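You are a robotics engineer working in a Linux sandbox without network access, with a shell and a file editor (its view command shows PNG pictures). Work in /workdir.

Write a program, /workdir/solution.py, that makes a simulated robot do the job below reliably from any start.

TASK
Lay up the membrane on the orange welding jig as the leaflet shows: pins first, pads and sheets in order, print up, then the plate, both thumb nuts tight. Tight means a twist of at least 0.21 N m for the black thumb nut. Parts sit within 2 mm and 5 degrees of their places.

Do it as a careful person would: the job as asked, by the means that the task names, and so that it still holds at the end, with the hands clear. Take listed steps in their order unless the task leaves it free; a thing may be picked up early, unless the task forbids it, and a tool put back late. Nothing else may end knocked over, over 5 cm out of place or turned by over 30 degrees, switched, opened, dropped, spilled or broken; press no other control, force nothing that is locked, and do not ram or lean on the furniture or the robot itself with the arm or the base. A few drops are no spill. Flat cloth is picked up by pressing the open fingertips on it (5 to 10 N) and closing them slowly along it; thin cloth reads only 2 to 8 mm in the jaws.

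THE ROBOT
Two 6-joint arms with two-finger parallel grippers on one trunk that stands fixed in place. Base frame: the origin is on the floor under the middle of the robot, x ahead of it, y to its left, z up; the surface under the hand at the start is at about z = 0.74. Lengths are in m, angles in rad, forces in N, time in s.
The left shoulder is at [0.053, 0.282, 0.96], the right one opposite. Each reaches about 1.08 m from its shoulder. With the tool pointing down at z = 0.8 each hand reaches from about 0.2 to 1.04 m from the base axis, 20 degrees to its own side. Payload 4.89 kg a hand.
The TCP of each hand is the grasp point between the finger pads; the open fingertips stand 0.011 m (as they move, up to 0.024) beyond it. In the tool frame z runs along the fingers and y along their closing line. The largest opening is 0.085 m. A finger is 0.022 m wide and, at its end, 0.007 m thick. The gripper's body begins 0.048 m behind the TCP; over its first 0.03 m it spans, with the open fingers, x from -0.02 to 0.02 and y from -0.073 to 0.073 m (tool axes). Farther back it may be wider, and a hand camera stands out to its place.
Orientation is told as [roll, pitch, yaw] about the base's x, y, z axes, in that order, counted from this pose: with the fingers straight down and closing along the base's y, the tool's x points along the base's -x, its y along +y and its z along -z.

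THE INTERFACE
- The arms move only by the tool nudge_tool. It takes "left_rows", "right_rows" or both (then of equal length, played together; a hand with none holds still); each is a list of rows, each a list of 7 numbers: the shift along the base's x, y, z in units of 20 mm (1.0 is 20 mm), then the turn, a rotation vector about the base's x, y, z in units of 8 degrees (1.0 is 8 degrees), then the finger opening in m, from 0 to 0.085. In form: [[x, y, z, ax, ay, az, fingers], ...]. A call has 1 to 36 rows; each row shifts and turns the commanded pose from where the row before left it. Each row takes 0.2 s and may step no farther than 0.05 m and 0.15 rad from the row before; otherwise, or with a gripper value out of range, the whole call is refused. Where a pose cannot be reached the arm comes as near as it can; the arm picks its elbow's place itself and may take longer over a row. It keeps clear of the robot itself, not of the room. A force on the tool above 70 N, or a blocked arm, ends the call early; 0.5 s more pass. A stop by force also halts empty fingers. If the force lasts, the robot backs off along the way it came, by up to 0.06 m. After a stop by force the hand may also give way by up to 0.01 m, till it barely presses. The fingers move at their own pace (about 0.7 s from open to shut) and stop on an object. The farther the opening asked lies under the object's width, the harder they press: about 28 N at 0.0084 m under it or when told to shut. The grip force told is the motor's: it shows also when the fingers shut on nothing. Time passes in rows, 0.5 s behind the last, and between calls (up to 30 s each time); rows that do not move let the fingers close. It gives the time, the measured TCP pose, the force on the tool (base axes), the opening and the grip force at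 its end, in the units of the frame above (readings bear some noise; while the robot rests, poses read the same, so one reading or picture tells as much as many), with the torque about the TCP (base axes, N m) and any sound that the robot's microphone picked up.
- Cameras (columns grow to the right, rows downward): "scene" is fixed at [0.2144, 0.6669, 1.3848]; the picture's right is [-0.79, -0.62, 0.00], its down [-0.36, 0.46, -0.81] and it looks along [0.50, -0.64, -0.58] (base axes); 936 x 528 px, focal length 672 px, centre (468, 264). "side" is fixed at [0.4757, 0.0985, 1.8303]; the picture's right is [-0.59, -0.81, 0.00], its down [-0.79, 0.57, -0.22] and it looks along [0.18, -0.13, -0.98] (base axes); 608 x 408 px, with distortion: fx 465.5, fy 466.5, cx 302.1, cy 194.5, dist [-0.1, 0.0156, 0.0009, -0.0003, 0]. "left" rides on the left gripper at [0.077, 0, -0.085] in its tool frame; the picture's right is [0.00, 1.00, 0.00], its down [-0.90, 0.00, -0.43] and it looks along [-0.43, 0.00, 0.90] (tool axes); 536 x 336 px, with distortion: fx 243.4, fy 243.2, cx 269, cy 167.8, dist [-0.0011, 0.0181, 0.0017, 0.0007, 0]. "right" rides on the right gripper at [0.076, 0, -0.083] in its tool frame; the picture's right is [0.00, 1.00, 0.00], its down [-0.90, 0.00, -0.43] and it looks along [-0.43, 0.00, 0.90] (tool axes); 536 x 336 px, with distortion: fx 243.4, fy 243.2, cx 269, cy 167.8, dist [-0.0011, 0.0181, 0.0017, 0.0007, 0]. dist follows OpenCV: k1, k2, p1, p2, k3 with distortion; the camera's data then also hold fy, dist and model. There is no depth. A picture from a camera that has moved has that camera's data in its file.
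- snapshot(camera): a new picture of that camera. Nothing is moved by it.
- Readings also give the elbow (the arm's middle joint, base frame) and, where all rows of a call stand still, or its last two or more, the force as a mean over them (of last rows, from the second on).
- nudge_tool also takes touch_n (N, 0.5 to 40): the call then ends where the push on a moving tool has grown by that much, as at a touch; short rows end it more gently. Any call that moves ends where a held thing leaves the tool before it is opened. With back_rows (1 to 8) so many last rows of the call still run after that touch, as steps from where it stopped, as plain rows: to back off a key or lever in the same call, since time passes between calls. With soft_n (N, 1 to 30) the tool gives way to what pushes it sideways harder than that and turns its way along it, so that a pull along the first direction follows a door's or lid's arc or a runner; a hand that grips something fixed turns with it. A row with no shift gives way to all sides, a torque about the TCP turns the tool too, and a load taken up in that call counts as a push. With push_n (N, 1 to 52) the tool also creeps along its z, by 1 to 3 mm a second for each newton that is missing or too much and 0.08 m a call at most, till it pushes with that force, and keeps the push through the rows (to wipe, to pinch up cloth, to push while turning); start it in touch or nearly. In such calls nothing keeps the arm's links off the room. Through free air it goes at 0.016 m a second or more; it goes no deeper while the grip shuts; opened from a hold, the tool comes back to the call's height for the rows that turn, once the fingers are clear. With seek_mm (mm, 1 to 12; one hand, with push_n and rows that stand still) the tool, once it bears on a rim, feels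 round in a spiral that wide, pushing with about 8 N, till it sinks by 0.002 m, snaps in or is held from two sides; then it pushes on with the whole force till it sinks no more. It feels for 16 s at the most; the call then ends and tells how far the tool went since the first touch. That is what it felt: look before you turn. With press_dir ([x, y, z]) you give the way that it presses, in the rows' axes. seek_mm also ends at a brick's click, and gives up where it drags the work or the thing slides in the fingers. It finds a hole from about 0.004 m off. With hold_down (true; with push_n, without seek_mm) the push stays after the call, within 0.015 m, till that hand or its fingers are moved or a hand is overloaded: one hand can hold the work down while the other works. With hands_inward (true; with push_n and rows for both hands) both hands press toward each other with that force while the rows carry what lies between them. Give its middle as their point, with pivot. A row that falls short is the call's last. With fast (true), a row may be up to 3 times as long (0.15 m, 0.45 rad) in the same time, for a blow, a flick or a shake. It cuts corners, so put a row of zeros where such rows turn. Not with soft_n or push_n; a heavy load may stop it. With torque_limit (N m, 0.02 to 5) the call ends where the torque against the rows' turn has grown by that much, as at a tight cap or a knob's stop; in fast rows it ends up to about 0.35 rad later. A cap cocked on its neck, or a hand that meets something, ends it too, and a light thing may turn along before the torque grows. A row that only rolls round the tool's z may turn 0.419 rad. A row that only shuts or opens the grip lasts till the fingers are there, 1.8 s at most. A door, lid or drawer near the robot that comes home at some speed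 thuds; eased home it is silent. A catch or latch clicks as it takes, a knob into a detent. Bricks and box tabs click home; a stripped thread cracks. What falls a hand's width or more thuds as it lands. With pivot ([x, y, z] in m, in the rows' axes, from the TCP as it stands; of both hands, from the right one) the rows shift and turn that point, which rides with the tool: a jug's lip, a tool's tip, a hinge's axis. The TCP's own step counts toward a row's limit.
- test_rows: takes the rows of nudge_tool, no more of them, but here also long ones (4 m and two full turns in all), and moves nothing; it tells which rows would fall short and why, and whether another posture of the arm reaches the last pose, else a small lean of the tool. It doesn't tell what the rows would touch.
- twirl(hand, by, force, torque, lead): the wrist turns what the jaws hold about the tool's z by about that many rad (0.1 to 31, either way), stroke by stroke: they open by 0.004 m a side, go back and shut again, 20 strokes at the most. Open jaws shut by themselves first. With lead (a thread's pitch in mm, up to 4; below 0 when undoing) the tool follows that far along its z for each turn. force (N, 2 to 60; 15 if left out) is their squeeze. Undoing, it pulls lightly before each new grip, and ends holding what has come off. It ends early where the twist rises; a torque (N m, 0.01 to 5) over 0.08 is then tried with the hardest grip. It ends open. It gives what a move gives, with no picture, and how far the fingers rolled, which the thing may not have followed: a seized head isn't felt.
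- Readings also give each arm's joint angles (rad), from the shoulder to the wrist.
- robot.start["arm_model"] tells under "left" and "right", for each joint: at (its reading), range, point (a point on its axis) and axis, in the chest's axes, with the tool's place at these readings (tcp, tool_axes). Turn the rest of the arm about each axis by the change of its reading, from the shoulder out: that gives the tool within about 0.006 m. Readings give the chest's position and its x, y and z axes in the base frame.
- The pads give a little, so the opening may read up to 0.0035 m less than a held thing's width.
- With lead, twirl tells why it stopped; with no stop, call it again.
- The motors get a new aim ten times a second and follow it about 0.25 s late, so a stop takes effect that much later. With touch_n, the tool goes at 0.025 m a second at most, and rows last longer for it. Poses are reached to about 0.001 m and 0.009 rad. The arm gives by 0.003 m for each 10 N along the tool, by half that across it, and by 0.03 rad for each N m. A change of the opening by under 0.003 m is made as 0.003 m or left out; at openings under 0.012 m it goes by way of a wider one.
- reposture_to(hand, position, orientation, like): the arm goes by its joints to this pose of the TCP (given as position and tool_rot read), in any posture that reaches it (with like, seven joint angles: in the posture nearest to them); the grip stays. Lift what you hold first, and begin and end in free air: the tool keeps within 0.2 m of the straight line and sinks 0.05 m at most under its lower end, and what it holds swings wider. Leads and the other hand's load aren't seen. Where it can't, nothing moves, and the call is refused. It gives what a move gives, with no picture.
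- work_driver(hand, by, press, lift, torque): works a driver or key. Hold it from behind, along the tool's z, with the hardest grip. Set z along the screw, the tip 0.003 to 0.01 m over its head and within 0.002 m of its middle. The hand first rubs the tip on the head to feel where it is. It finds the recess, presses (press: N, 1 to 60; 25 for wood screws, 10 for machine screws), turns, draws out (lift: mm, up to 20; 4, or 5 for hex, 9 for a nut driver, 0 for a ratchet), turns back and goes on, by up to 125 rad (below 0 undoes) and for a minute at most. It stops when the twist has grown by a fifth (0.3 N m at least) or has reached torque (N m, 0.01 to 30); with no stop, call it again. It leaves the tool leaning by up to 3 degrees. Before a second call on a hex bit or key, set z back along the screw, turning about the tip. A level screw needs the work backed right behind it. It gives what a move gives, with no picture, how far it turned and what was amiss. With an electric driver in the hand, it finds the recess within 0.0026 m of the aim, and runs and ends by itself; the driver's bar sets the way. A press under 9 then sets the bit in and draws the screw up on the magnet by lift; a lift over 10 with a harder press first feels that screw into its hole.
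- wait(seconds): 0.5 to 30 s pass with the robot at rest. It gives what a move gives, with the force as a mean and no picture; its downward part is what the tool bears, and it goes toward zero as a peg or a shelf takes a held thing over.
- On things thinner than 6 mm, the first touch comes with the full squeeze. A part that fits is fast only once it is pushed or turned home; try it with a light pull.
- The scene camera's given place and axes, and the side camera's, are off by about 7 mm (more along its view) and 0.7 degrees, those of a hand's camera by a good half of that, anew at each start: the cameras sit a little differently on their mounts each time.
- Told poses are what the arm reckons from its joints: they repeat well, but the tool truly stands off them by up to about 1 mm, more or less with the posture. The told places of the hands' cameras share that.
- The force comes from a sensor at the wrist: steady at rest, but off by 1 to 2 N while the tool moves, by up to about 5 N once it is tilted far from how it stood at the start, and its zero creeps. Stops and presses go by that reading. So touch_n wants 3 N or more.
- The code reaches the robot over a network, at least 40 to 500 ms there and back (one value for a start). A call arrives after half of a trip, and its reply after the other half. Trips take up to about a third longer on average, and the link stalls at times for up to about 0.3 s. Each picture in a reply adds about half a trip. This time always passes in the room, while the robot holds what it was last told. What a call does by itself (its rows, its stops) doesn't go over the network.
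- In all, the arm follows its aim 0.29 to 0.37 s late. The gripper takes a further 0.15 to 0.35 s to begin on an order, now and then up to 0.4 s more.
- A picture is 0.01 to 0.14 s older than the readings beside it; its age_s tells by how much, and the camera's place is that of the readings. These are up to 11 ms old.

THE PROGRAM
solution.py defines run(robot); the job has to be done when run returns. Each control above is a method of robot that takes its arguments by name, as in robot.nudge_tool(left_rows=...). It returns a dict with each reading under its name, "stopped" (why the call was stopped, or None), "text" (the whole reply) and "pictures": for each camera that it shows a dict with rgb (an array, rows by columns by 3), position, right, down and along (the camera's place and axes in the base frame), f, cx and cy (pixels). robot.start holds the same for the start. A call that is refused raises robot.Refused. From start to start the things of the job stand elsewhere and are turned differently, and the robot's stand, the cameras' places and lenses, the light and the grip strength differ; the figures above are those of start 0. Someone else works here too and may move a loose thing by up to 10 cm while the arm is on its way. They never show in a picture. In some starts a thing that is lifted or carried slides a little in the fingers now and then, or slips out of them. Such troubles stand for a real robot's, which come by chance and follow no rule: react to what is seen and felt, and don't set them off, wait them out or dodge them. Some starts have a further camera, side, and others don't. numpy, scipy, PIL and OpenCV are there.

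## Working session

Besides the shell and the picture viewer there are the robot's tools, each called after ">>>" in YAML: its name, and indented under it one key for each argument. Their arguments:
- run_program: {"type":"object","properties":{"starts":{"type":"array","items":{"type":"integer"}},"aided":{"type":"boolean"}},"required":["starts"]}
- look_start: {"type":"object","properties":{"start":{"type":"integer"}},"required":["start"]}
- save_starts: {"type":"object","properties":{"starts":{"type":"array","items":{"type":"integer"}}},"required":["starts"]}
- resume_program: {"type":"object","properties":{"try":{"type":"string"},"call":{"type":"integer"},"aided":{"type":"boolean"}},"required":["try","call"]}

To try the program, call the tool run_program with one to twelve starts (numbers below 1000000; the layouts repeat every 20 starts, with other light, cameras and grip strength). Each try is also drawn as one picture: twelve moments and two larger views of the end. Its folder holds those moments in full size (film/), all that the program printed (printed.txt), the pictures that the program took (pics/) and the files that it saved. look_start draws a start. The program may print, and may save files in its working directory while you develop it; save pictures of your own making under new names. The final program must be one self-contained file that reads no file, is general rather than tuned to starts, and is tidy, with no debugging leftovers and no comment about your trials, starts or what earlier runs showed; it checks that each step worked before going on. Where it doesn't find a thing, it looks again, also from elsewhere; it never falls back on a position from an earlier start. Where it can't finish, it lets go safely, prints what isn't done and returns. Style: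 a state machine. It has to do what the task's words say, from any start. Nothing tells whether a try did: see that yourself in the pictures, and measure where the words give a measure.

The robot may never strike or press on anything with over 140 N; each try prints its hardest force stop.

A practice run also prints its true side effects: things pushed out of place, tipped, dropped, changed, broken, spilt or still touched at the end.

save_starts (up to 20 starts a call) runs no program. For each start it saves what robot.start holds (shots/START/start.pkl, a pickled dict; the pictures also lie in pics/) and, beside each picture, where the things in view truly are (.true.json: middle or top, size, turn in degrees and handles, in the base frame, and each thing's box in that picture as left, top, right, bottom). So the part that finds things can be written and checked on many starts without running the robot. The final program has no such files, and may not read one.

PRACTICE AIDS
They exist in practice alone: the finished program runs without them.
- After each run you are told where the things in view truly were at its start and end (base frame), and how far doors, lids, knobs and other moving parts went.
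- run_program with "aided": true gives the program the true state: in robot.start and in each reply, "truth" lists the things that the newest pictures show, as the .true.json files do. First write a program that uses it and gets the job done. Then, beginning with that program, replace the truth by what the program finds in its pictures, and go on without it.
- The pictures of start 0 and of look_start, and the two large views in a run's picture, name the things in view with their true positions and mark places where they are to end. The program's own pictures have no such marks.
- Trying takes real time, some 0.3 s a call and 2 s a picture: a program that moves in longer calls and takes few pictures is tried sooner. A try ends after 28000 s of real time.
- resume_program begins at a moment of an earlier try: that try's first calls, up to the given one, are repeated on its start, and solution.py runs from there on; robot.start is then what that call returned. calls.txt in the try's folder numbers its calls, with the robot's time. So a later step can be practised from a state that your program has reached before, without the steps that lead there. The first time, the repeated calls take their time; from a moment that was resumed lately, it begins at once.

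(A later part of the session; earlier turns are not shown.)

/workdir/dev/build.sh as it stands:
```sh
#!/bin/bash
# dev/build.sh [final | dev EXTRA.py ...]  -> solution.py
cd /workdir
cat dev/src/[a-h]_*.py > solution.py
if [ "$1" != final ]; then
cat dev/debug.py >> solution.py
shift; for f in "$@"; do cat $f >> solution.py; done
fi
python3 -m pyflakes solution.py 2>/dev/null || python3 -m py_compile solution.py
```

>>> run_program:
  starts: [220,221,222,223,224,225,226,227,228,229]
  aided: false

```text
start 220: the program ran to its end; ended at 1120 s after 461 calls; force stops 0; side effects: none; picture: runs/029_start220/film.png
truly, at the start (base frame, m): silicone pad middle [0.782, 0.314, 0.769], turned -89.0 degrees; green circuit sheet middle [0.864, -0.278, 0.768], turned -91.0 degrees; yellow spacer sheet middle [0.864, 0.31, 0.768], turned -89.0 degrees; white circuit sheet middle [0.7, -0.276, 0.768], turned -91.0 degrees; blue face sheet middle [0.7, 0.312, 0.768], turned -89.0 degrees; silicone pad middle [0.782, -0.28, 0.769], turned -91.0 degrees; pressure plate middle [0.91, 0.017, 0.744], turned -91.0 degrees; register pin middle [0.862, 0.147, 0.754], turned -52.0 degrees; register pin middle [0.852, 0.022, 0.754], turned 87.0 degrees; register pin middle [0.804, -0.079, 0.754], turned 32.0 degrees; black thumb nut middle [0.809, 0.148, 0.749], turned 126.0 degrees; black thumb nut middle [0.595, 0.034, 0.749], turned -117.0 degrees
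truly, at the end (base frame, m): silicone pad middle [0.72, 0.017, 0.769], turned -90.0 degrees; green circuit sheet middle [0.72, 0.017, 0.771], turned -90.0 degrees; yellow spacer sheet middle [0.72, 0.017, 0.772], turned -90.0 degrees; white circuit sheet middle [0.72, 0.017, 0.773], turned -90.0 degrees; blue face sheet middle [0.719, 0.017, 0.774], turned -90.0 degrees; silicone pad middle [0.72, 0.017, 0.776], turned -90.0 degrees; pressure plate middle [0.72, 0.017, 0.782], turned -90.0 degrees; register pin middle [0.72, -0.065, 0.77], turned 82.0 degrees; black thumb nut middle [0.72, 0.125, 0.794], turned 26.0 degrees; black thumb nut middle [0.72, -0.091, 0.794], turned 160.0 degrees; keycap middle [0.717, 0.52, 0.751], turned -85.0 degrees; keycap middle [0.715, 0.574, 0.751], turned -91.0 degrees; keycap middle [0.715, 0.624, 0.751], turned -93.0 degrees; keycap middle [0.764, 0.522, 0.751], turned -91.0 degrees; keycap middle [0.766, 0.573, 0.751], turned -94.0 degrees; keycap middle [0.716, 0.673, 0.751], turned -90.0 degrees
Step 1 is done: pin
Step 2 is done: pin
Step 3 is done: pin
carry_layer: the left arm was stopped in row 13 (left hand): the held thing left the tool; the commanded pose is now the measured one
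Step 4 is done: pad
Step 5 is done: green
Step 6 is done: yellow
Step 7 is done: white
Step 8 is done: blue
Step 9 is done: pad
Step 10 is done: plate
Step 11 is done: nut
Step 12 is done: nut

start 221: the program ran to its end; ended at 1102 s after 382 calls; force stops 0; side effects: none; picture: runs/029_start221/film.png
truly, at the start (base frame, m): silicone pad middle [0.632, 0.314, 0.769], turned -89.0 degrees; green circuit sheet middle [0.714, -0.278, 0.768], turned -91.0 degrees; yellow spacer sheet middle [0.714, 0.31, 0.768], turned -89.0 degrees; white circuit sheet middle [0.55, -0.276, 0.768], turned -91.0 degrees; blue face sheet middle [0.55, 0.312, 0.768], turned -89.0 degrees; silicone pad middle [0.632, -0.28, 0.769], turned -91.0 degrees; pressure plate middle [0.76, 0.015, 0.744], turned -92.0 degrees; register pin middle [0.68, 0.059, 0.758], turned -90.0 degrees; register pin middle [0.702, 0.025, 0.754], turned 26.0 degrees; register pin middle [0.488, -0.024, 0.754], turned -21.0 degrees; black thumb nut middle [0.805, 0.235, 0.749], turned 113.0 degrees; black thumb nut middle [0.399, -0.318, 0.749], turned -126.0 degrees; keycap middle [0.567, 0.52, 0.751], turned -85.0 degrees; keycap middle [0.614, 0.522, 0.751], turned -91.0 degrees; keycap middle [0.665, 0.523, 0.751], turned -88.0 degrees; leaflet middle [0.907, -0.023, 0.873], turned -90.0 degrees
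truly, at the end (base frame, m): silicone pad middle [0.57, 0.018, 0.776], turned -90.0 degrees; green circuit sheet middle [0.57, 0.017, 0.771], turned -90.0 degrees; yellow spacer sheet middle [0.57, 0.017, 0.772], turned -90.0 degrees; white circuit sheet middle [0.57, 0.017, 0.773], turned -90.0 degrees; blue face sheet middle [0.57, 0.018, 0.774], turned -90.0 degrees; silicone pad middle [0.57, 0.017, 0.769], turned -90.0 degrees; pressure plate middle [0.57, 0.018, 0.782], turned -90.0 degrees; register pin middle [0.582, 0.1, 0.77], turned -110.0 degrees; register pin middle [0.558, 0.099, 0.77], turned 36.0 degrees; register pin middle [0.57, -0.065, 0.77], turned 39.0 degrees; black thumb nut middle [0.57, 0.125, 0.794], turned 56.0 degrees; black thumb nut middle [0.57, -0.091, 0.794], turned -49.0 degrees; keycap middle [0.567, 0.52, 0.751], turned -85.0 degrees; keycap middle [0.565, 0.574, 0.751], turned -91.0 degrees; keycap middle [0.614, 0.522, 0.751], turned -91.0 degrees; keycap middle [0.565, 0.624, 0.751], turned -93.0 degrees
Step 1 is done: pin
Step 2 is done: pin
Step 3 is done: pin
Step 4 is done: pad
Step 5 is done: green
Step 6 is done: yellow
Step 7 is done: white
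Step 8 is done: blue
Step 9 is done: pad
Step 10 is done: plate
Step 11 is done: nut
Step 12 is done: nut

start 222: the program ran to its end; ended at 944 s after 367 calls; force stops 0; side effects: none; picture: runs/029_start222/film.png
truly, at the start (base frame, m): silicone pad middle [0.682, 0.264, 0.769], turned -89.0 degrees; green circuit sheet middle [0.764, -0.328, 0.768], turned -91.0 degrees; yellow spacer sheet middle [0.764, 0.26, 0.768], turned -89.0 degrees; white circuit sheet middle [0.6, -0.326, 0.768], turned -91.0 degrees; blue face sheet middle [0.6, 0.262, 0.768], turned -89.0 degrees; silicone pad middle [0.682, -0.33, 0.769], turned -91.0 degrees; pressure plate middle [0.795, -0.028, 0.744], turned -96.0 degrees; register pin middle [0.702, 0.048, 0.754], turned -34.0 degrees; register pin middle [0.73, -0.033, 0.758], turned -90.0 degrees; register pin middle [0.73, -0.075, 0.758], turned -90.0 degrees; black thumb nut middle [0.696, 0.1, 0.749], turned -16.0 degrees; black thumb nut middle [0.866, -0.348, 0.749], turned -119.0 degrees; keycap middle [0.664, 0.472, 0.751], turned -91.0 degrees; keycap middle [0.617, 0.47, 0.751], turned -85.0 degrees; keycap middle [0.715, 0.473, 0.751], turned -88.0 degrees; keycap middle [0.763, 0.471, 0.751], turned -88.0 degrees
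truly, at the end (base frame, m): silicone pad middle [0.62, -0.033, 0.769], turned -90.0 degrees; green circuit sheet middle [0.62, -0.033, 0.771], turned -90.0 degrees; yellow spacer sheet middle [0.62, -0.033, 0.772], turned -90.0 degrees; white circuit sheet middle [0.62, -0.033, 0.773], turned -90.0 degrees; blue face sheet middle [0.62, -0.033, 0.774], turned -90.0 degrees; silicone pad middle [0.621, -0.032, 0.776], turned -90.0 degrees; pressure plate middle [0.62, -0.032, 0.782], turned -90.0 degrees; register pin middle [0.632, 0.049, 0.77], turned -48.0 degrees; register pin middle [0.62, -0.115, 0.771], turned -58.0 degrees; register pin middle [0.608, 0.049, 0.77], turned -78.0 degrees; black thumb nut middle [0.62, 0.075, 0.794], turned 54.0 degrees; black thumb nut middle [0.62, -0.141, 0.794], turned -41.0 degrees; keycap middle [0.617, 0.47, 0.751], turned -85.0 degrees; keycap middle [0.615, 0.524, 0.751], turned -91.0 degrees; keycap middle [0.615, 0.574, 0.751], turned -93.0 degrees; keycap middle [0.616, 0.623, 0.751], turned -90.0 degrees
Step 1 is done: pin
Step 2 is done: pin
Step 3 is done: pin
Step 4 is done: pad
Step 5 is done: green
Step 6 is done: yellow
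Step 7 is done: white
Step 8 is done: blue
Step 9 is done: pad
Step 10 is done: plate
Step 11 is done: nut
Step 12 is done: nut

start 223: the program ran to its end; ended at 1226 s after 396 calls; force stops 0; side effects: none; picture: runs/029_start223/film.png
truly, at the start (base frame, m): silicone pad middle [0.832, 0.264, 0.769], turned -89.0 degrees; green circuit sheet middle [0.914, -0.328, 0.768], turned -91.0 degrees; yellow spacer sheet middle [0.914, 0.26, 0.768], turned -89.0 degrees; white circuit sheet middle [0.75, -0.326, 0.768], turned -91.0 degrees; blue face sheet middle [0.75, 0.262, 0.768], turned -89.0 degrees; silicone pad middle [0.832, -0.33, 0.769], turned -91.0 degrees; pressure plate middle [0.942, -0.02, 0.744], turned -89.0 degrees; register pin middle [0.646, 0.213, 0.754], turned -141.0 degrees; register pin middle [0.88, -0.033, 0.758], turned -90.0 degrees; register pin middle [0.838, -0.031, 0.754], turned 79.0 degrees; black thumb nut middle [0.684, 0.133, 0.749], turned -27.0 degrees; black thumb nut middle [0.628, -0.017, 0.749], turned -55.0 degrees
truly, at the end (base frame, m): silicone pad middle [0.77, -0.032, 0.776], turned -90.0 degrees; green circuit sheet middle [0.77, -0.033, 0.771], turned -90.0 degrees; yellow spacer sheet middle [0.77, -0.033, 0.772], turned -90.0 degrees; white circuit sheet middle [0.77, -0.033, 0.773], turned -90.0 degrees; blue face sheet middle [0.77, -0.032, 0.774], turned -90.0 degrees; silicone pad middle [0.77, -0.033, 0.769], turned -90.0 degrees; pressure plate middle [0.77, -0.033, 0.782], turned -90.0 degrees; black thumb nut middle [0.77, 0.075, 0.794], turned -131.0 degrees; black thumb nut middle [0.77, -0.141, 0.794], turned -29.0 degrees; keycap middle [0.767, 0.47,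 0.751], turned -85.0 degrees; keycap middle [0.765, 0.524, 0.751], turned -91.0 degrees; keycap middle [0.765, 0.574, 0.751], turned -93.0 degrees; keycap middle [0.766, 0.623, 0.751], turned -90.0 degrees; keycap middle [0.814, 0.472, 0.751], turned -91.0 degrees; keycap middle [0.816, 0.523, 0.751], turned -94.0 degrees; keycap middle [0.813, 0.571, 0.751], turned -85.0 degrees
Step 1 is done: pin
Step 2 is done: pin
Step 3 is done: pin
Step 4 is done: pad
Step 5 is done: green
Step 6 is done: yellow
Step 7 is done: white
Step 8 is done: blue
Step 9 is done: pad
Step 10 is done: plate
Step 11 is done: nut
Step 12 is done: nut

start 224: the program ran to its end; ended at 1123 s after 471 calls; force stops 0; side effects: none; picture: runs/029_start224/film.png
truly, at the start (base frame, m): silicone pad middle [0.832, 0.364, 0.769], turned -89.0 degrees; green circuit sheet middle [0.914, -0.228, 0.768], turned -91.0 degrees; yellow spacer sheet middle [0.914, 0.36, 0.768], turned -89.0 degrees; white circuit sheet middle [0.75, -0.226, 0.768], turned -91.0 degrees; blue face sheet middle [0.75, 0.362, 0.768], turned -89.0 degrees; silicone pad middle [0.832, -0.23, 0.769], turned -91.0 degrees; pressure plate middle [0.952, 0.087, 0.744], turned -93.0 degrees; register pin middle [0.602, 0.221, 0.754], turned -94.0 degrees; register pin middle [0.88, 0.067, 0.758], turned -90.0 degrees; register pin middle [0.858, -0.033, 0.754], turned 120.0 degrees; black thumb nut middle [0.601, 0.299, 0.749], turned 160.0 degrees; black thumb nut middle [0.907, -0.086, 0.749], turned -129.0 degrees
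truly, at the end (base frame, m): silicone pad middle [0.77, 0.068, 0.776], turned -90.0 degrees; green circuit sheet middle [0.77, 0.067, 0.771], turned -90.0 degrees; yellow spacer sheet middle [0.77, 0.067, 0.772], turned -90.0 degrees; white circuit sheet middle [0.77, 0.067, 0.773], turned -90.0 degrees; blue face sheet middle [0.77, 0.067, 0.774], turned -90.0 degrees; silicone pad middle [0.77, 0.068, 0.769], turned -90.0 degrees; pressure plate middle [0.769, 0.069, 0.783], turned -90.0 degrees; black thumb nut middle [0.77, 0.175, 0.795], turned -57.0 degrees; black thumb nut middle [0.77, -0.041, 0.795], turned -51.0 degrees; keycap middle [0.767, 0.57, 0.751], turned -85.0 degrees; keycap middle [0.765, 0.624, 0.751], turned -91.0 degrees; keycap middle [0.765, 0.674, 0.751], turned -93.0 degrees; keycap middle [0.814, 0.572, 0.751], turned -91.0 degrees; keycap middle [0.816, 0.623, 0.751], turned -94.0 degrees; keycap middle [0.766, 0.723, 0.751], turned -90.0 degrees
Step 1 is done: pin
Step 2 is done: pin
Step 3 is done: pin
Step 4 is done: pad
Step 5 is done: green
Step 6 is done: yellow
inspect: the white is not where it seemed to be
Step 7 is done: white
Step 8 is done: blue
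Step 9 is done: pad
Step 10 is done: plate
start_nut: the left arm was stopped in row 5 (left hand): the held thing left the tool; the commanded pose is now the measured one
start_nut: the left arm was stopped in row 8 (left hand): the held thing left the tool; the commanded pose is now the measured one
Step 11 is done: nut
Step 12 is done: nut

start 225: the program ran to its end; ended at 1085 s after 406 calls; force stops 0; side effects: none; picture: runs/029_start225/film.png
truly, at the start (base frame, m): silicone pad middle [0.782, 0.364, 0.769], turned -89.0 degrees; green circuit sheet middle [0.864, -0.228, 0.768], turned -91.0 degrees; yellow spacer sheet middle [0.864, 0.36, 0.768], turned -89.0 degrees; white circuit sheet middle [0.7, -0.226, 0.768], turned -91.0 degrees; blue face sheet middle [0.7, 0.362, 0.768], turned -89.0 degrees; silicone pad middle [0.782, -0.23, 0.769], turned -91.0 degrees; pressure plate middle [0.887, 0.054, 0.744], turned -84.0 degrees; register pin middle [0.807, 0.182, 0.754], turned 176.0 degrees; register pin middle [0.782, 0.084, 0.754], turned 83.0 degrees; register pin middle [0.786, 0.029, 0.754], turned -56.0 degrees; black thumb nut middle [1.097, 0.223, 0.749], turned 18.0 degrees; black thumb nut middle [0.579, -0.139, 0.749], turned 151.0 degrees; keycap middle [0.717, 0.57, 0.751], turned -85.0 degrees; keycap middle [0.764, 0.572, 0.751], turned -91.0 degrees
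truly, at the end (base frame, m): silicone pad middle [0.72, 0.068, 0.776], turned -90.0 degrees; green circuit sheet middle [0.72, 0.067, 0.771], turned -90.0 degrees; yellow spacer sheet middle [0.72, 0.067, 0.772], turned -90.0 degrees; white circuit sheet middle [0.719, 0.067, 0.773], turned -90.0 degrees; blue face sheet middle [0.72, 0.067, 0.774], turned -90.0 degrees; silicone pad middle [0.72, 0.067, 0.769], turned -90.0 degrees; pressure plate middle [0.72, 0.067, 0.782], turned -90.0 degrees; black thumb nut middle [0.72, 0.175, 0.794], turned 137.0 degrees; black thumb nut middle [0.72, -0.041, 0.794], turned 104.0 degrees; keycap middle [0.717, 0.57, 0.751], turned -85.0 degrees; keycap middle [0.715, 0.624, 0.751], turned -91.0 degrees; keycap middle [0.715, 0.674, 0.751], turned -93.0 degrees; keycap middle [0.764, 0.572, 0.751], turned -91.0 degrees; keycap middle [0.766, 0.623, 0.751], turned -94.0 degrees; keycap middle [0.716, 0.723, 0.751], turned -90.0 degrees; keycap middle [0.763, 0.671, 0.751], turned -85.0 degrees
Step 1 is done: pin
Step 2 is done: pin
Step 3 is done: pin
Step 4 is done: pad
Step 5 is done: green
Step 6 is done: yellow
Step 7 is done: white
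Step 8 is done: blue
Step 9 is done: pad
Step 10 is done: plate
Step 11 is done: nut
Step 12 is done: nut

start 226: the program ran to its end; ended at 1138 s after 421 calls; force stops 1, the hardest at 70 N; side effects: none; picture: runs/029_start226/film.png
truly, at the start (base frame, m): silicone pad middle [0.832, 0.264, 0.769], turned -89.0 degrees; green circuit sheet middle [0.914, -0.328, 0.768], turned -91.0 degrees; yellow spacer sheet middle [0.914, 0.26, 0.768], turned -89.0 degrees; white circuit sheet middle [0.75, -0.326, 0.768], turned -91.0 degrees; blue face sheet middle [0.75, 0.262, 0.768], turned -89.0 degrees; silicone pad middle [0.832, -0.33, 0.769], turned -91.0 degrees; pressure plate middle [0.944, -0.077, 0.744], turned -96.0 degrees; register pin middle [0.968, 0.098, 0.754], turned -165.0 degrees; register pin middle [0.88, -0.033, 0.758], turned -90.0 degrees; register pin middle [0.837, -0.147, 0.754], turned 34.0 degrees; black thumb nut middle [0.977, 0.14, 0.749], turned -12.0 degrees; black thumb nut middle [0.815, -0.2, 0.749], turned 144.0 degrees
truly, at the end (base frame, m): silicone pad middle [0.77, -0.032, 0.769], turned -90.0 degrees; green circuit sheet middle [0.77, -0.033, 0.771], turned -90.0 degrees; yellow spacer sheet middle [0.77, -0.033, 0.772], turned -90.0 degrees; white circuit sheet middle [0.77, -0.032, 0.773], turned -90.0 degrees; blue face sheet middle [0.77, -0.034, 0.774], turned -90.0 degrees; silicone pad middle [0.77, -0.034, 0.776], turned -90.0 degrees; pressure plate middle [0.77, -0.033, 0.782], turned -90.0 degrees; register pin middle [0.782, 0.049, 0.771], turned -36.0 degrees; register pin middle [0.758, 0.049, 0.77], turned 119.0 degrees; register pin middle [0.77, -0.115, 0.77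], turned 84.0 degrees; black thumb nut middle [0.77, 0.075, 0.794], turned 81.0 degrees; black thumb nut middle [0.77, -0.141, 0.794], turned 116.0 degrees; keycap middle [0.767, 0.47, 0.751], turned -85.0 degrees; keycap middle [0.765, 0.524, 0.751], turned -91.0 degrees; keycap middle [0.765, 0.574, 0.751], turned -93.0 degrees; keycap middle [0.766, 0.623, 0.751], turned -90.0 degrees
Step 1 is done: pin
Step 2 is done: pin
Step 3 is done: pin
Step 4 is done: pad
Step 5 is done: green
Step 6 is done: yellow
Step 7 is done: white
Step 8 is done: blue
Step 9 is done: pad
Step 10 is done: plate
Step 11 is done: nut
Step 12 is done: nut

start 227: the program ran to its end; ended at 995 s after 360 calls; force stops 0; side effects: none; picture: runs/029_start227/film.png
truly, at the start (base frame, m): silicone pad middle [0.732, 0.314, 0.769], turned -89.0 degrees; green circuit sheet middle [0.814, -0.278, 0.768], turned -91.0 degrees; yellow spacer sheet middle [0.814, 0.31, 0.768], turned -89.0 degrees; white circuit sheet middle [0.65, -0.276, 0.768], turned -91.0 degrees; blue face sheet middle [0.65, 0.312, 0.768], turned -89.0 degrees; silicone pad middle [0.732, -0.28, 0.769], turned -91.0 degrees; pressure plate middle [0.86, 0.017, 0.744], turned -91.0 degrees; register pin middle [0.797, 0.129, 0.754], turned 156.0 degrees; register pin middle [0.78, 0.017, 0.758], turned -90.0 degrees; register pin middle [0.766, -0.085, 0.754], turned 175.0 degrees; black thumb nut middle [0.485, 0.358, 0.749], turned -142.0 degrees; black thumb nut middle [0.804, -0.067, 0.749], turned 179.0 degrees; keycap middle [0.667, 0.52, 0.751], turned -85.0 degrees; keycap middle [0.714, 0.522, 0.751], turned -91.0 degrees; keycap middle [0.665, 0.574, 0.751], turned -91.0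 degrees; keycap middle [0.765, 0.523, 0.751], turned -88.0 degrees
truly, at the end (base frame, m): silicone pad middle [0.67, 0.018, 0.776], turned -90.0 degrees; green circuit sheet middle [0.67, 0.017, 0.771], turned -90.0 degrees; yellow spacer sheet middle [0.67, 0.017, 0.772], turned -90.0 degrees; white circuit sheet middle [0.67, 0.017, 0.773], turned -90.0 degrees; blue face sheet middle [0.669, 0.018, 0.774], turned -90.0 degrees; silicone pad middle [0.67, 0.017, 0.769], turned -90.0 degrees; pressure plate middle [0.67, 0.018, 0.782], turned -90.0 degrees; register pin middle [0.682, 0.099, 0.77], turned 126.0 degrees; register pin middle [0.658, 0.099, 0.77], turned -40.0 degrees; register pin middle [0.67, -0.065, 0.77], turned -135.0 degrees; black thumb nut middle [0.67, 0.125, 0.794], turned 100.0 degrees; black thumb nut middle [0.67, -0.091, 0.794], turned -79.0 degrees; keycap middle [0.667, 0.52, 0.751], turned -85.0 degrees; keycap middle [0.665, 0.574, 0.751], turned -91.0 degrees; keycap middle [0.665, 0.624, 0.751], turned -93.0 degrees; keycap middle [0.714, 0.522, 0.751], turned -91.0 degrees
Step 1 is done: pin
Step 2 is done: pin
Step 3 is done: pin
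Step 4 is done: pad
Step 5 is done: green
Step 6 is done: yellow
Step 7 is done: white
Step 8 is done: blue
Step 9 is done: pad
Step 10 is done: plate
Step 11 is done: nut
Step 12 is done: nut

start 228: the program ran to its end; ended at 1017 s after 388 calls; force stops 0; side effects: none; picture: runs/029_start228/film.png
truly, at the start (base frame, m): silicone pad middle [0.682, 0.264, 0.769], turned -89.0 degrees; green circuit sheet middle [0.764, -0.328, 0.768], turned -91.0 degrees; yellow spacer sheet middle [0.764, 0.26, 0.768], turned -89.0 degrees; white circuit sheet middle [0.6, -0.326, 0.768], turned -91.0 degrees; blue face sheet middle [0.6, 0.262, 0.768], turned -89.0 degrees; silicone pad middle [0.682, -0.33, 0.769], turned -91.0 degrees; pressure plate middle [0.79, -0.014, 0.744], turned -87.0 degrees; register pin middle [0.693, 0.052, 0.745], turned 93.0 degrees; register pin middle [0.73, -0.033, 0.758], turned -90.0 degrees; register pin middle [0.73, -0.075, 0.758], turned -90.0 degrees; black thumb nut middle [0.723, 0.097, 0.749], turned -99.0 degrees; black thumb nut middle [0.486, -0.292, 0.749], turned -158.0 degrees; keycap middle [0.617, 0.47, 0.751], turned -85.0 degrees; keycap middle [0.664, 0.472, 0.751], turned -91.0 degrees; keycap middle [0.715, 0.473, 0.751], turned -88.0 degrees; keycap middle [0.615, 0.524, 0.751], turned -91.0 degrees
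truly, at the end (base frame, m): silicone pad middle [0.62, -0.032, 0.769], turned -90.0 degrees; green circuit sheet middle [0.62, -0.032, 0.771], turned -90.0 degrees; yellow spacer sheet middle [0.62, -0.033, 0.772], turned -90.0 degrees; white circuit sheet middle [0.619, -0.033, 0.773], turned -90.0 degrees; blue face sheet middle [0.62, -0.032, 0.774], turned -90.0 degrees; silicone pad middle [0.62, -0.032, 0.776], turned -90.0 degrees; pressure plate middle [0.619, -0.032, 0.782], turned -90.0 degrees; register pin middle [0.608, 0.049, 0.771], turned 89.0 degrees; register pin middle [0.632, 0.049, 0.771], turned -50.0 degrees; register pin middle [0.62, -0.114, 0.771], turned -39.0 degrees; black thumb nut middle [0.62, 0.075, 0.794], turned -62.0 degrees; black thumb nut middle [0.62, -0.141, 0.794], turned -102.0 degrees; keycap middle [0.617, 0.47, 0.751], turned -85.0 degrees; keycap middle [0.615, 0.524, 0.751], turned -91.0 degrees; keycap middle [0.615, 0.574, 0.751], turned -93.0 degrees; keycap middle [0.664, 0.472, 0.751], turned -91.0 degrees
Step 1 is done: pin
Step 2 is done: pin
Step 3 is done: pin
Step 4 is done: pad
Step 5 is done: green
Step 6 is done: yellow
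Step 7 is done: white
Step 8 is done: blue
Step 9 is done: pad
Step 10 is done: plate
Step 11 is done: nut
Step 12 is done: nut

start 229: the program ran to its end; ended at 1060 s after 394 calls; force stops 0; side effects: none; picture: runs/029_start229/film.png
truly, at the start (base frame, m): silicone pad middle [0.832, 0.364, 0.769], turned -89.0 degrees; green circuit sheet middle [0.914, -0.228, 0.768], turned -91.0 degrees; yellow spacer sheet middle [0.914, 0.36, 0.768], turned -89.0 degrees; white circuit sheet middle [0.75, -0.226, 0.768], turned -91.0 degrees; blue face sheet middle [0.75, 0.362, 0.768], turned -89.0 degrees; silicone pad middle [0.832, -0.23, 0.769], turned -91.0 degrees; pressure plate middle [0.947, 0.084, 0.744], turned -91.0 degrees; register pin middle [0.89, 0.155, 0.754], turned 83.0 degrees; register pin middle [0.833, 0.067, 0.754], turned -47.0 degrees; register pin middle [0.88, 0.025, 0.758], turned -90.0 degrees; black thumb nut middle [0.636, 0.276, 0.749], turned -66.0 degrees; black thumb nut middle [0.843, 0.013, 0.749], turned -12.0 degrees
truly, at the end (base frame, m): silicone pad middle [0.769, 0.067, 0.769], turned -90.0 degrees; green circuit sheet middle [0.77, 0.067, 0.771], turned -90.0 degrees; yellow spacer sheet middle [0.769, 0.067, 0.772], turned -90.0 degrees; white circuit sheet middle [0.77, 0.067, 0.773], turned -90.0 degrees; blue face sheet middle [0.77, 0.067, 0.774], turned -91.0 degrees; silicone pad middle [0.77, 0.067, 0.776], turned -90.0 degrees; pressure plate middle [0.771, 0.067, 0.782], turned -90.0 degrees; register pin middle [0.782, 0.149, 0.77], turned 124.0 degrees; register pin middle [0.77, -0.015, 0.77], turned -87.0 degrees; register pin middle [0.758, 0.15, 0.77], turned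 40.0 degrees; black thumb nut middle [0.77, 0.175, 0.794], turned 177.0 degrees; black thumb nut middle [0.77, -0.041, 0.794], turned -117.0 degrees; keycap middle [0.767, 0.57, 0.751], turned -85.0 degrees; keycap middle [0.765, 0.624, 0.751], turned -91.0 degrees; keycap middle [0.765, 0.674, 0.751], turned -93.0 degrees; keycap middle [0.814, 0.572, 0.751], turned -91.0 degrees
Step 1 is done: pin
Step 2 is done: pin
Step 3 is done: pin
Step 4 is done: pad
Step 5 is done: green
Step 6 is done: yellow
Step 7 is done: white
Step 8 is done: blue
Step 9 is done: pad
Step 10 is done: plate
Step 11 is done: nut
Step 12 is done: nut
```

```bash
cd /workdir && ls runs/029_start226 && grep -n -i "stopped\|force" runs/029_start226/calls.txt | head -20; sed -n 1,5p runs/029_start226/calls.txt; ls runs/029_start224/film; ls runs/029_start224/pics | wc -l
```

```text
calls.txt
film
film.png
pics
printed.txt
solution.py
1 1.6 s nudge_tool
2 1.8 s snapshot
3 3.7 s nudge_tool
4 3.8 s snapshot
5 6.7 s nudge_tool
00_0s.png
01_44s.png
02_67s.png
03_135s.png
04_191s.png
05_242s.png
06_335s.png
07_415s.png
08_571s.png
09_859s.png
10_953s.png
11_1123s.png
276
```

View /workdir/runs/029_start224/film.png

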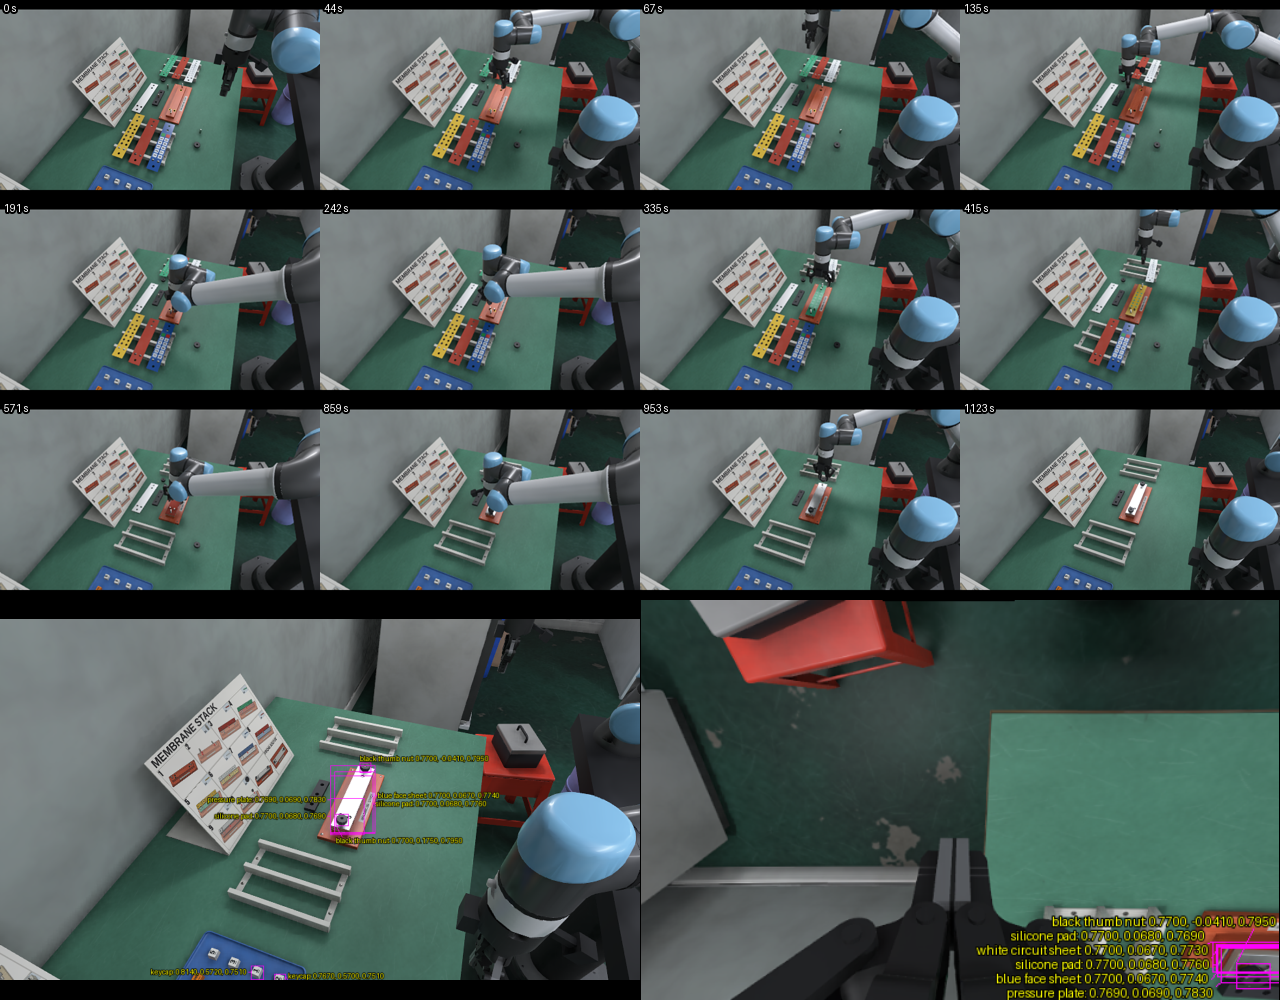

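```bash
cd /workdir && cat dev/debug.py && cat dev/inj4.py && dev/build.sh dev
```

```text
# ======== dev only
import pickle, traceback, time as _time
_LOG=open('log.txt','w'); _SH=[]; _ST={'state':'','truth':[],'job':None}; _VERBOSE=True; _DROP={'rate':0,'left':None,'rng':None,'n':0}
np.set_printoptions(precision=4,suppress=True,linewidth=200)
def _log(*a): _print(*a,file=_LOG); _LOG.flush()
_print=print
_call=Link.call
def _inject(self,k):
    job=_ST['job']; key=[a for a in k if a.endswith('rows')]
    if not (job and job.holding and _DROP['left'] is not None and key) or 'seek_mm' in k or 'push_n' in k: return None
    rows=k[key[0]]; moving=[i for i,r in enumerate(rows) if np.abs(r[:6]).max()>1e-6]
    w=0.3 if 'touch_n' in k else 1.0
    if len(moving)*w<=_DROP['left']: _DROP['left']-=len(moving)*w; return None
    i=moving[int(_DROP['left']/w)]; _DROP['left']=None; o=rows[0][6]; wide=job.plan.width+0.008
    _call(self,'nudge_tool',**{key[0]:rows[:i+1]+[[0]*6+[o]]})
    _call(self,'nudge_tool',**{key[0]:[[0]*6+[wide]]*3})
    r=_call(self,'nudge_tool',**{key[0]:[[0]*6+[o]]*2}); r['stopped']='INJECTED DROP'; _DROP['n']+=1
    _log('!! INJECT',job.plan.part.kind,'at',job.held_pose().p.round(3)); return r
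def _dcall(self,control,**k):
    r=(_inject(self,k) if control=='nudge_tool' else None) or _call(self,control,**k)
    if r.get('truth'): _ST['truth']=r['truth']
    if control!='snapshot':
        h='left' if 'left_rows' in k or k.get('hand')=='left' else 'right'
        extra=[l for l in r['text'].split('\n') if not l.startswith(('left_','right_','chest','time_s','truth')) and 'joints allow' not in l]
        opts={a:b for a,b in k.items() if not a.endswith('rows')}
        if opts or extra or _VERBOSE: _log(f"   {r['time_s']:.0f} {h[0]} {control} n={len(k.get(h+'_rows',[]))} {opts} p={r[h+'_position']} rot={r[h+'_tool_rot']} F={r[h+'_wrist_force']} T={r[h+'_wrist_torque']} w={r[h+'_gripper_width']} {r[h+'_gripper_force']} {' | '.join(extra)[:330]}")
    else: _ST['pic']=r['pictures'][k['camera']]
    return r
Link.call=_dcall
_look=Arm.look
def _dlook(self,*a):
    v=_look(self,*a); p=dict(_ST['pic']); p['rgb']=cv2.imencode('.png',p['rgb'])[1]; job=_ST['job']
    held=job.plan.held if job.holding else None
    _SH.append(dict(pic=p,tag=_ST['state'],hand=self.name,tool=(v.tool.p,v.tool.R),w=v.opening,truth=self.link.reply.get('truth') or [],t=self.link.reply['time_s'],mount=self.mounting.copy(),step=job.step,held=held and (held.p,held.R),parts=job.bench and [(b.kind,b.pose.p,b.pose.R,b.placed) for b in job.bench.parts]))
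    _log(f"   look #{len(_SH)-1}")
    return v
Arm.look=_dlook
def _near(kind,p):
    T=[t for t in _ST['truth'] if kind in t['name'] and (kind=='pin')==('register' in t['name'])]
    if not T: return ''
    t=min(T,key=lambda t:np.linalg.norm(p-t['centre'])); return f"truth {t['centre']} yaw {t['yaw']} tilt {t['tilt']} err {((p-t['centre'])*1000).round(1)}"
def _part(p): return f"{p.kind} {p.middle.round(4)} tilt {np.degrees(p.pose.tilt):.0f} yaw {np.degrees(p.pose.yaw if p.kind in LAYERS else p.pose.hinge):.0f}"
def _desc(p):
    if p.grip is None: return f"{_part(p.part)} NO GRIP {_near(p.part.kind,p.part.middle)}"
    t=p.start*p.grip; g=p.goal*p.grip
    return f"{_part(p.part)} {p.arm.name} c{p.cost:.1f} o{p.opening:.3f}{' PRESS' if p.pressing else ''} g{(p.grip.p*1000).round()} ang{np.degrees(split_axes(t.R)).round()} -> {'seat' if p.rest is None else f'rest{p.rest:.1f}'} {p.goal.p.round(3)} ang{np.degrees(split_axes(g.R)).round()} {_near(p.part.kind,p.part.middle)}"
_refit=Bench.refit
def _drefit(self,views,part):
    a=_part(part); s=_refit(self,views,part); _ST['refit']=f"{a} -> {_part(part)} score {s:.2f}"; return s
Bench.refit=_drefit
_confirm=Bench.confirm
def _dconfirm(self,views,part):
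    ok=_confirm(self,views,part)
    if not ok or _ST['state']=='inspect': _log('   confirm',ok,len(views),_ST['refit'],_near(part.kind,part.middle))
    return ok
Bench.confirm=_dconfirm
for _f in ('fit_held_layer','fit_nut'):
    def _w(f):
        def g(*a): _ST['fit']=r=f(*a); return r
        return g
    globals()[_f]=_w(globals()[_f])
_lag=Job.look_at_grip
def _dlag(self):
    before=self.plan.held; _ST['fit']=None; _lag(self); s=_ST['fit']
    if s:
        d=before*self.plan.arm.pose.inverse()*s.pose
        _log(f"   inhand share {s.share:.2f} n {s.count} d {(d.p*1000).round(1)} rot {np.degrees(turn_vector(d.R)).round(2)} {_near(self.plan.part.kind,Box(self.plan.part.kind,s.pose).middle)}")
Job.look_at_grip=_dlag
_feel=Job.feel
def _dfeel(self,*a,**k):
    h=_feel(self,*a,**k); _log(f"   feel {_ST['state']} {LEAFLET[self.step]} {h*1000:.1f}"); return h
Job.feel=_dfeel
def _wrap(name):
    f=getattr(Job,name)
    def g(self):
        _ST['state']=name; _ST['job']=self; t=_time.process_time(); _log(f"== {self.link.reply['time_s']:.0f} step {self.step} {name}")
        try: r=f(self)
        except Trouble as e:
            _log('!! TROUBLE',name,e)
            if name=='choose': _log('   parts',[_part(p)+' '+_near(p.kind,p.middle) for p in self.bench.of_kind(LEAFLET[self.step])])
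            raise
        except Exception: _log('!! EXC',traceback.format_exc()); raise
        if name=='pick' and _DROP['rate']:
            kind=self.plan.part.kind; rate=_DROP['rate'].get(kind,_DROP['rate'].get('sheet',0)) if self.tries<3 else 0
            _DROP['left']=_DROP['rng'].uniform(0.5,{'pin':16,'nut':18,'plate':18}.get(kind,26)) if _DROP['rng'].random()<rate else None
        if name in('choose','inspect') and self.plan and r.__name__!='finish': _log('   plan',_desc(self.plan),f'cpu {_time.process_time()-t:.1f}')
        if name in('drag','shove'): _log('   slid to',_part(self.plan.part),'edge',round(self.bench.edge,3))
        if name=='calibrate': _log('   cal',[(a.jig.p,round(np.degrees(a.jig.yaw),2),(a.mounting*1000).round(1)) for a in self.arms])
        if name in('survey','search'): _log('   parts',[_part(p)+(' '+_near(p.kind,p.middle) if name=='search' else '') for p in self.bench.parts if not p.placed and (name=='survey' or not self.bench.undisturbed(p))],'missing',[k for k in SIZES if self.bench.missing(k)],f'cpu {_time.process_time()-t:.1f}')
        return r
    g.__name__=name; setattr(Job,name,g)
for _n in 'find_jig calibrate survey search choose find_edge drag shove inspect pick set_down insert_pin check_pin carry_layer lay_layer check_layer start_nut tighten check_nut next_step recover put_back release finish'.split(): _wrap(_n)
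def print(*a,**k):
    if k or not str(a[0]).startswith('Step'): _print(f"[{_ST['job'].step}]",*(str(x)[:110] for x in a),**k)
def run(robot):
    job=Job(robot); _DROP['rng']=np.random.default_rng(int(robot.start['pictures']['scene']['rgb'].astype(int).sum())%100000)
    try: job.run()
    finally:
        pickle.dump(dict(shots=_SH,jigs={a.name:(a.jig.p,a.jig.R) for a in job.arms if a.jig}),open('data.pkl','wb'))
        _print('steps',job.step,'t',round(job.link.reply['time_s']),'cpu',round(_time.process_time()),'injected',_DROP['n'])

# one forced drop of each pad and sheet on its real way along the jig's axis, two of the plate; ends before the nuts
_carry_layer=Job.carry_layer
_DONE={}
def carry_layer(self):
    plan=self.plan; rng=_DROP['rng']; kind=plan.part.kind; arm=plan.arm; n=_DONE.get(self.step,0)
    if n<(2 if kind=='plate' else 1):
        for _ in range(10):
            if kind=='plate': pose=Pose.flat(rng.uniform(0.015,0.095),rng.uniform(-.03,.03),0.09,rng.uniform(-.06,.06))
            else:
                y=rng.uniform(0.0,0.25); pose=Pose.flat(rng.normal(0,0.002),np.sign(self.held_pose().p[1])*y,0.085,rng.normal(0,0.01))*Pose(R=turn((rng.normal(0,0.04),rng.normal(0,0.04),0)))
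            tool=arm.jig*pose*plan.held
            if arm.reaches(tool):
                self.carry(tool); arm.go(tool); o=arm.opening
                arm.jaws(plan.width+0.008); arm.jaws(o); _DROP['n']+=1; _DONE[self.step]=n+1
                self.tries=1; self.planner.failures=set(); plan.start=None
                _log('!! INJECT',kind,'at',pose.p.round(3)); raise Trouble('forced drop')
    return _carry_layer(self)
Job.carry_layer=carry_layer
_choose=Job.choose
def choose(self): return self.finish if self.step==10 else _choose(self)
Job.choose=choose
_p2=print
def print(*a,**k):
    if 'forced drop' not in str(a[0]): _p2(*a,**k)
```

>>> run_program:
  starts: [224,226]
  aided: true

```text
start 224: the program ran to its end; ended at 1113 s after 418 calls; force stops 0; side effects: none; picture: runs/030_start224/film.png
truly, at the start (base frame, m): silicone pad middle [0.832, 0.364, 0.769], turned -89.0 degrees; green circuit sheet middle [0.914, -0.228, 0.768], turned -91.0 degrees; yellow spacer sheet middle [0.914, 0.36, 0.768], turned -89.0 degrees; white circuit sheet middle [0.75, -0.226, 0.768], turned -91.0 degrees; blue face sheet middle [0.75, 0.362, 0.768], turned -89.0 degrees; silicone pad middle [0.832, -0.23, 0.769], turned -91.0 degrees; pressure plate middle [0.952, 0.087, 0.744], turned -93.0 degrees; register pin middle [0.602, 0.221, 0.754], turned -94.0 degrees; register pin middle [0.88, 0.067, 0.758], turned -90.0 degrees; register pin middle [0.858, -0.033, 0.754], turned 120.0 degrees; black thumb nut middle [0.601, 0.299, 0.749], turned 160.0 degrees; black thumb nut middle [0.907, -0.086, 0.749], turned -129.0 degrees
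truly, at the end (base frame, m): silicone pad middle [0.77, 0.067, 0.776], turned -90.0 degrees; green circuit sheet middle [0.77, 0.067, 0.771], turned -90.0 degrees; yellow spacer sheet middle [0.77, 0.068, 0.772], turned -90.0 degrees; white circuit sheet middle [0.77, 0.067, 0.773], turned -90.0 degrees; blue face sheet middle [0.77, 0.067, 0.774], turned -90.0 degrees; silicone pad middle [0.77, 0.067, 0.769], turned -90.0 degrees; pressure plate middle [0.77, 0.067, 0.782], turned -90.0 degrees; black thumb nut middle [0.77, 0.175, 0.794], turned 60.0 degrees; black thumb nut middle [0.77, -0.041, 0.794], turned 58.0 degrees; keycap middle [0.767, 0.57, 0.751], turned -85.0 degrees; keycap middle [0.765, 0.624, 0.751], turned -91.0 degrees; keycap middle [0.765, 0.674, 0.751], turned -93.0 degrees; keycap middle [0.814, 0.572, 0.751], turned -91.0 degrees; keycap middle [0.816, 0.623, 0.751], turned -94.0 degrees; keycap middle [0.766, 0.723, 0.751], turned -90.0 degrees
[9] carry_layer: the left arm was stopped in row 5 (left hand): the held thing left the tool; the commanded pose i
steps 12 t 1113 cpu 110 injected 0

start 226: the program ran to its end; ended at 1136 s after 414 calls; force stops 0; side effects: none; picture: runs/030_start226/film.png
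truly, at the start (base frame, m): silicone pad middle [0.832, 0.264, 0.769], turned -89.0 degrees; green circuit sheet middle [0.914, -0.328, 0.768], turned -91.0 degrees; yellow spacer sheet middle [0.914, 0.26, 0.768], turned -89.0 degrees; white circuit sheet middle [0.75, -0.326, 0.768], turned -91.0 degrees; blue face sheet middle [0.75, 0.262, 0.768], turned -89.0 degrees; silicone pad middle [0.832, -0.33, 0.769], turned -91.0 degrees; pressure plate middle [0.944, -0.077, 0.744], turned -96.0 degrees; register pin middle [0.968, 0.098, 0.754], turned -165.0 degrees; register pin middle [0.88, -0.033, 0.758], turned -90.0 degrees; register pin middle [0.837, -0.147, 0.754], turned 34.0 degrees; black thumb nut middle [0.977, 0.14, 0.749], turned -12.0 degrees; black thumb nut middle [0.815, -0.2, 0.749], turned 144.0 degrees
truly, at the end (base frame, m): silicone pad middle [0.77, -0.033, 0.769], turned -90.0 degrees; green circuit sheet middle [0.77, -0.033, 0.771], turned -90.0 degrees; yellow spacer sheet middle [0.77, -0.033, 0.772], turned -90.0 degrees; white circuit sheet middle [0.77, -0.033, 0.773], turned -90.0 degrees; blue face sheet middle [0.77, -0.032, 0.774], turned -90.0 degrees; silicone pad middle [0.77, -0.032, 0.776], turned -90.0 degrees; pressure plate middle [0.771, -0.032, 0.782], turned -90.0 degrees; register pin middle [0.782, 0.049, 0.771], turned -38.0 degrees; register pin middle [0.758, 0.049, 0.771], turned 120.0 degrees; register pin middle [0.77, -0.115, 0.77], turned 84.0 degrees; black thumb nut middle [0.77, 0.075, 0.794], turned 80.0 degrees; black thumb nut middle [0.77, -0.141, 0.794], turned 133.0 degrees; keycap middle [0.767, 0.47, 0.751], turned -85.0 degrees; keycap middle [0.765, 0.524, 0.751], turned -91.0 degrees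; keycap middle [0.765, 0.574, 0.751], turned -93.0 degrees; keycap middle [0.766, 0.623, 0.751], turned -90.0 degrees
steps 12 t 1136 cpu 116 injected 0
```

```bash
cd /workdir && grep -l "above 70\|force on the tool\|too much force\|overload" runs/*/log.txt | head; grep -h -i "stopped" runs/026_start214/log.txt | grep -v "touch" | cut -c1-420 | head; echo; grep -h "twirl" runs/030_start226/log.txt | cut -c1-600; echo; awk '{print $4}' runs/029_start226/calls.txt | sort | uniq -c; grep -n twirl runs/029_start226/calls.txt; grep -n twirl runs/029_start224/calls.txt
```

```text
runs/011_start41/log.txt
runs/011_start47/log.txt
runs/011_start52/log.txt
runs/013_start41/log.txt
runs/013_start47/log.txt
runs/013_start51/log.txt
runs/013_start52/log.txt
runs/013_start53/log.txt
runs/013_start54/log.txt
runs/013_start55/log.txt
   748 r twirl n=0 {'hand': 'right', 'by': 31, 'lead': 1.25, 'torque': 0.4} p=[0.67, -0.1407, 0.8166] rot=[-0.003, -0.005, 0.407] F=[-0.1, 0.0, -1.0] T=[0.01, -0.02, -0.01] w=0.0444 0.0 stops so far: 1, the hardest at 70 N | fingers rolled: 3.421 | strokes: 4 | stopped: the twist at the wrist rose to the torque asked for
   960 l twirl n=0 {'hand': 'left', 'by': 31, 'lead': 1.25, 'torque': 0.4} p=[0.6706, 0.0755, 0.8172] rot=[-0.01, -0.012, -2.325] F=[1.0, -0.9, 0.1] T=[0.12, 0.11, 0.0] w=0.0444 0.1 stops so far: 1, the hardest at 70 N | fingers rolled: 5.655 | strokes: 4 | stopped: the twist at the wrist rose to the torque asked for

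   782 r twirl n=0 {'hand': 'right', 'by': 31, 'lead': 1.25, 'torque': 0.4} p=[0.7696, -0.1414, 0.8201] rot=[0.009, -0.009, -2.431] F=[0.7, -0.5, -0.2] T=[0.04, 0.09, -0.01] w=0.0448 0.1 fingers rolled: 19.548 | strokes: 7
   848 r twirl n=0 {'hand': 'right', 'by': 31, 'lead': 1.25, 'torque': 0.4} p=[0.7705, -0.141, 0.817] rot=[0.005, -0.009, -2.419] F=[1.0, 0.0, -0.6] T=[-0.02, 0.14, -0.01] w=0.0444 0.1 fingers rolled: 15.708 | strokes: 6
   874 r twirl n=0 {'hand': 'right', 'by': 31, 'lead': 1.25, 'torque': 0.4} p=[0.77, -0.1409, 0.8167] rot=[-0.005, -0.009, -1.063] F=[1.1, -0.4, -0.6] T=[0.03, 0.15, -0.02] w=0.044 0.0 fingers rolled: 2.304 | strokes: 3 | stopped: the twist at the wrist rose to the torque asked for
   1020 l twirl n=0 {'hand': 'left', 'by': 31, 'lead': 1.25, 'torque': 0.4} p=[0.7699, 0.0757, 0.8188] rot=[-0.005, -0.009, -2.965] F=[0.8, -0.2, -0.5] T=[0.03, 0.09, -0.01] w=0.044 0.1 fingers rolled: 17.104 | strokes: 6
   1085 l twirl n=0 {'hand': 'left', 'by': 31, 'lead': 1.25, 'torque': 0.4} p=[0.7701, 0.0758, 0.8162] rot=[0.0, 0.004, -2.95] F=[-0.6, -0.3, 0.1] T=[0.05, -0.09, -0.01] w=0.044 0.1 fingers rolled: 15.708 | strokes: 6
   1122 l twirl n=0 {'hand': 'left', 'by': 31, 'lead': 1.25, 'torque': 0.4} p=[0.77, 0.0757, 0.8153] rot=[0.0, -0.004, -1.0] F=[0.2, -0.6, -1.3] T=[0.08, 0.03, -0.02] w=0.0444 0.1 fingers rolled: 5.288 | strokes: 4 | stopped: the twist at the wrist rose to the torque asked for

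    306 nudge_tool
    109 snapshot
      6 twirl
371:371 786.0 s twirl
372:372 851.2 s twirl
373:373 877.1 s twirl
413:413 1021.9 s twirl
414:414 1086.9 s twirl
415:415 1124.3 s twirl
419:419 795.4 s twirl
420:420 858.6 s twirl
421:421 881.9 s twirl
464:464 1027.7 s twirl
465:465 1108.1 s twirl
```

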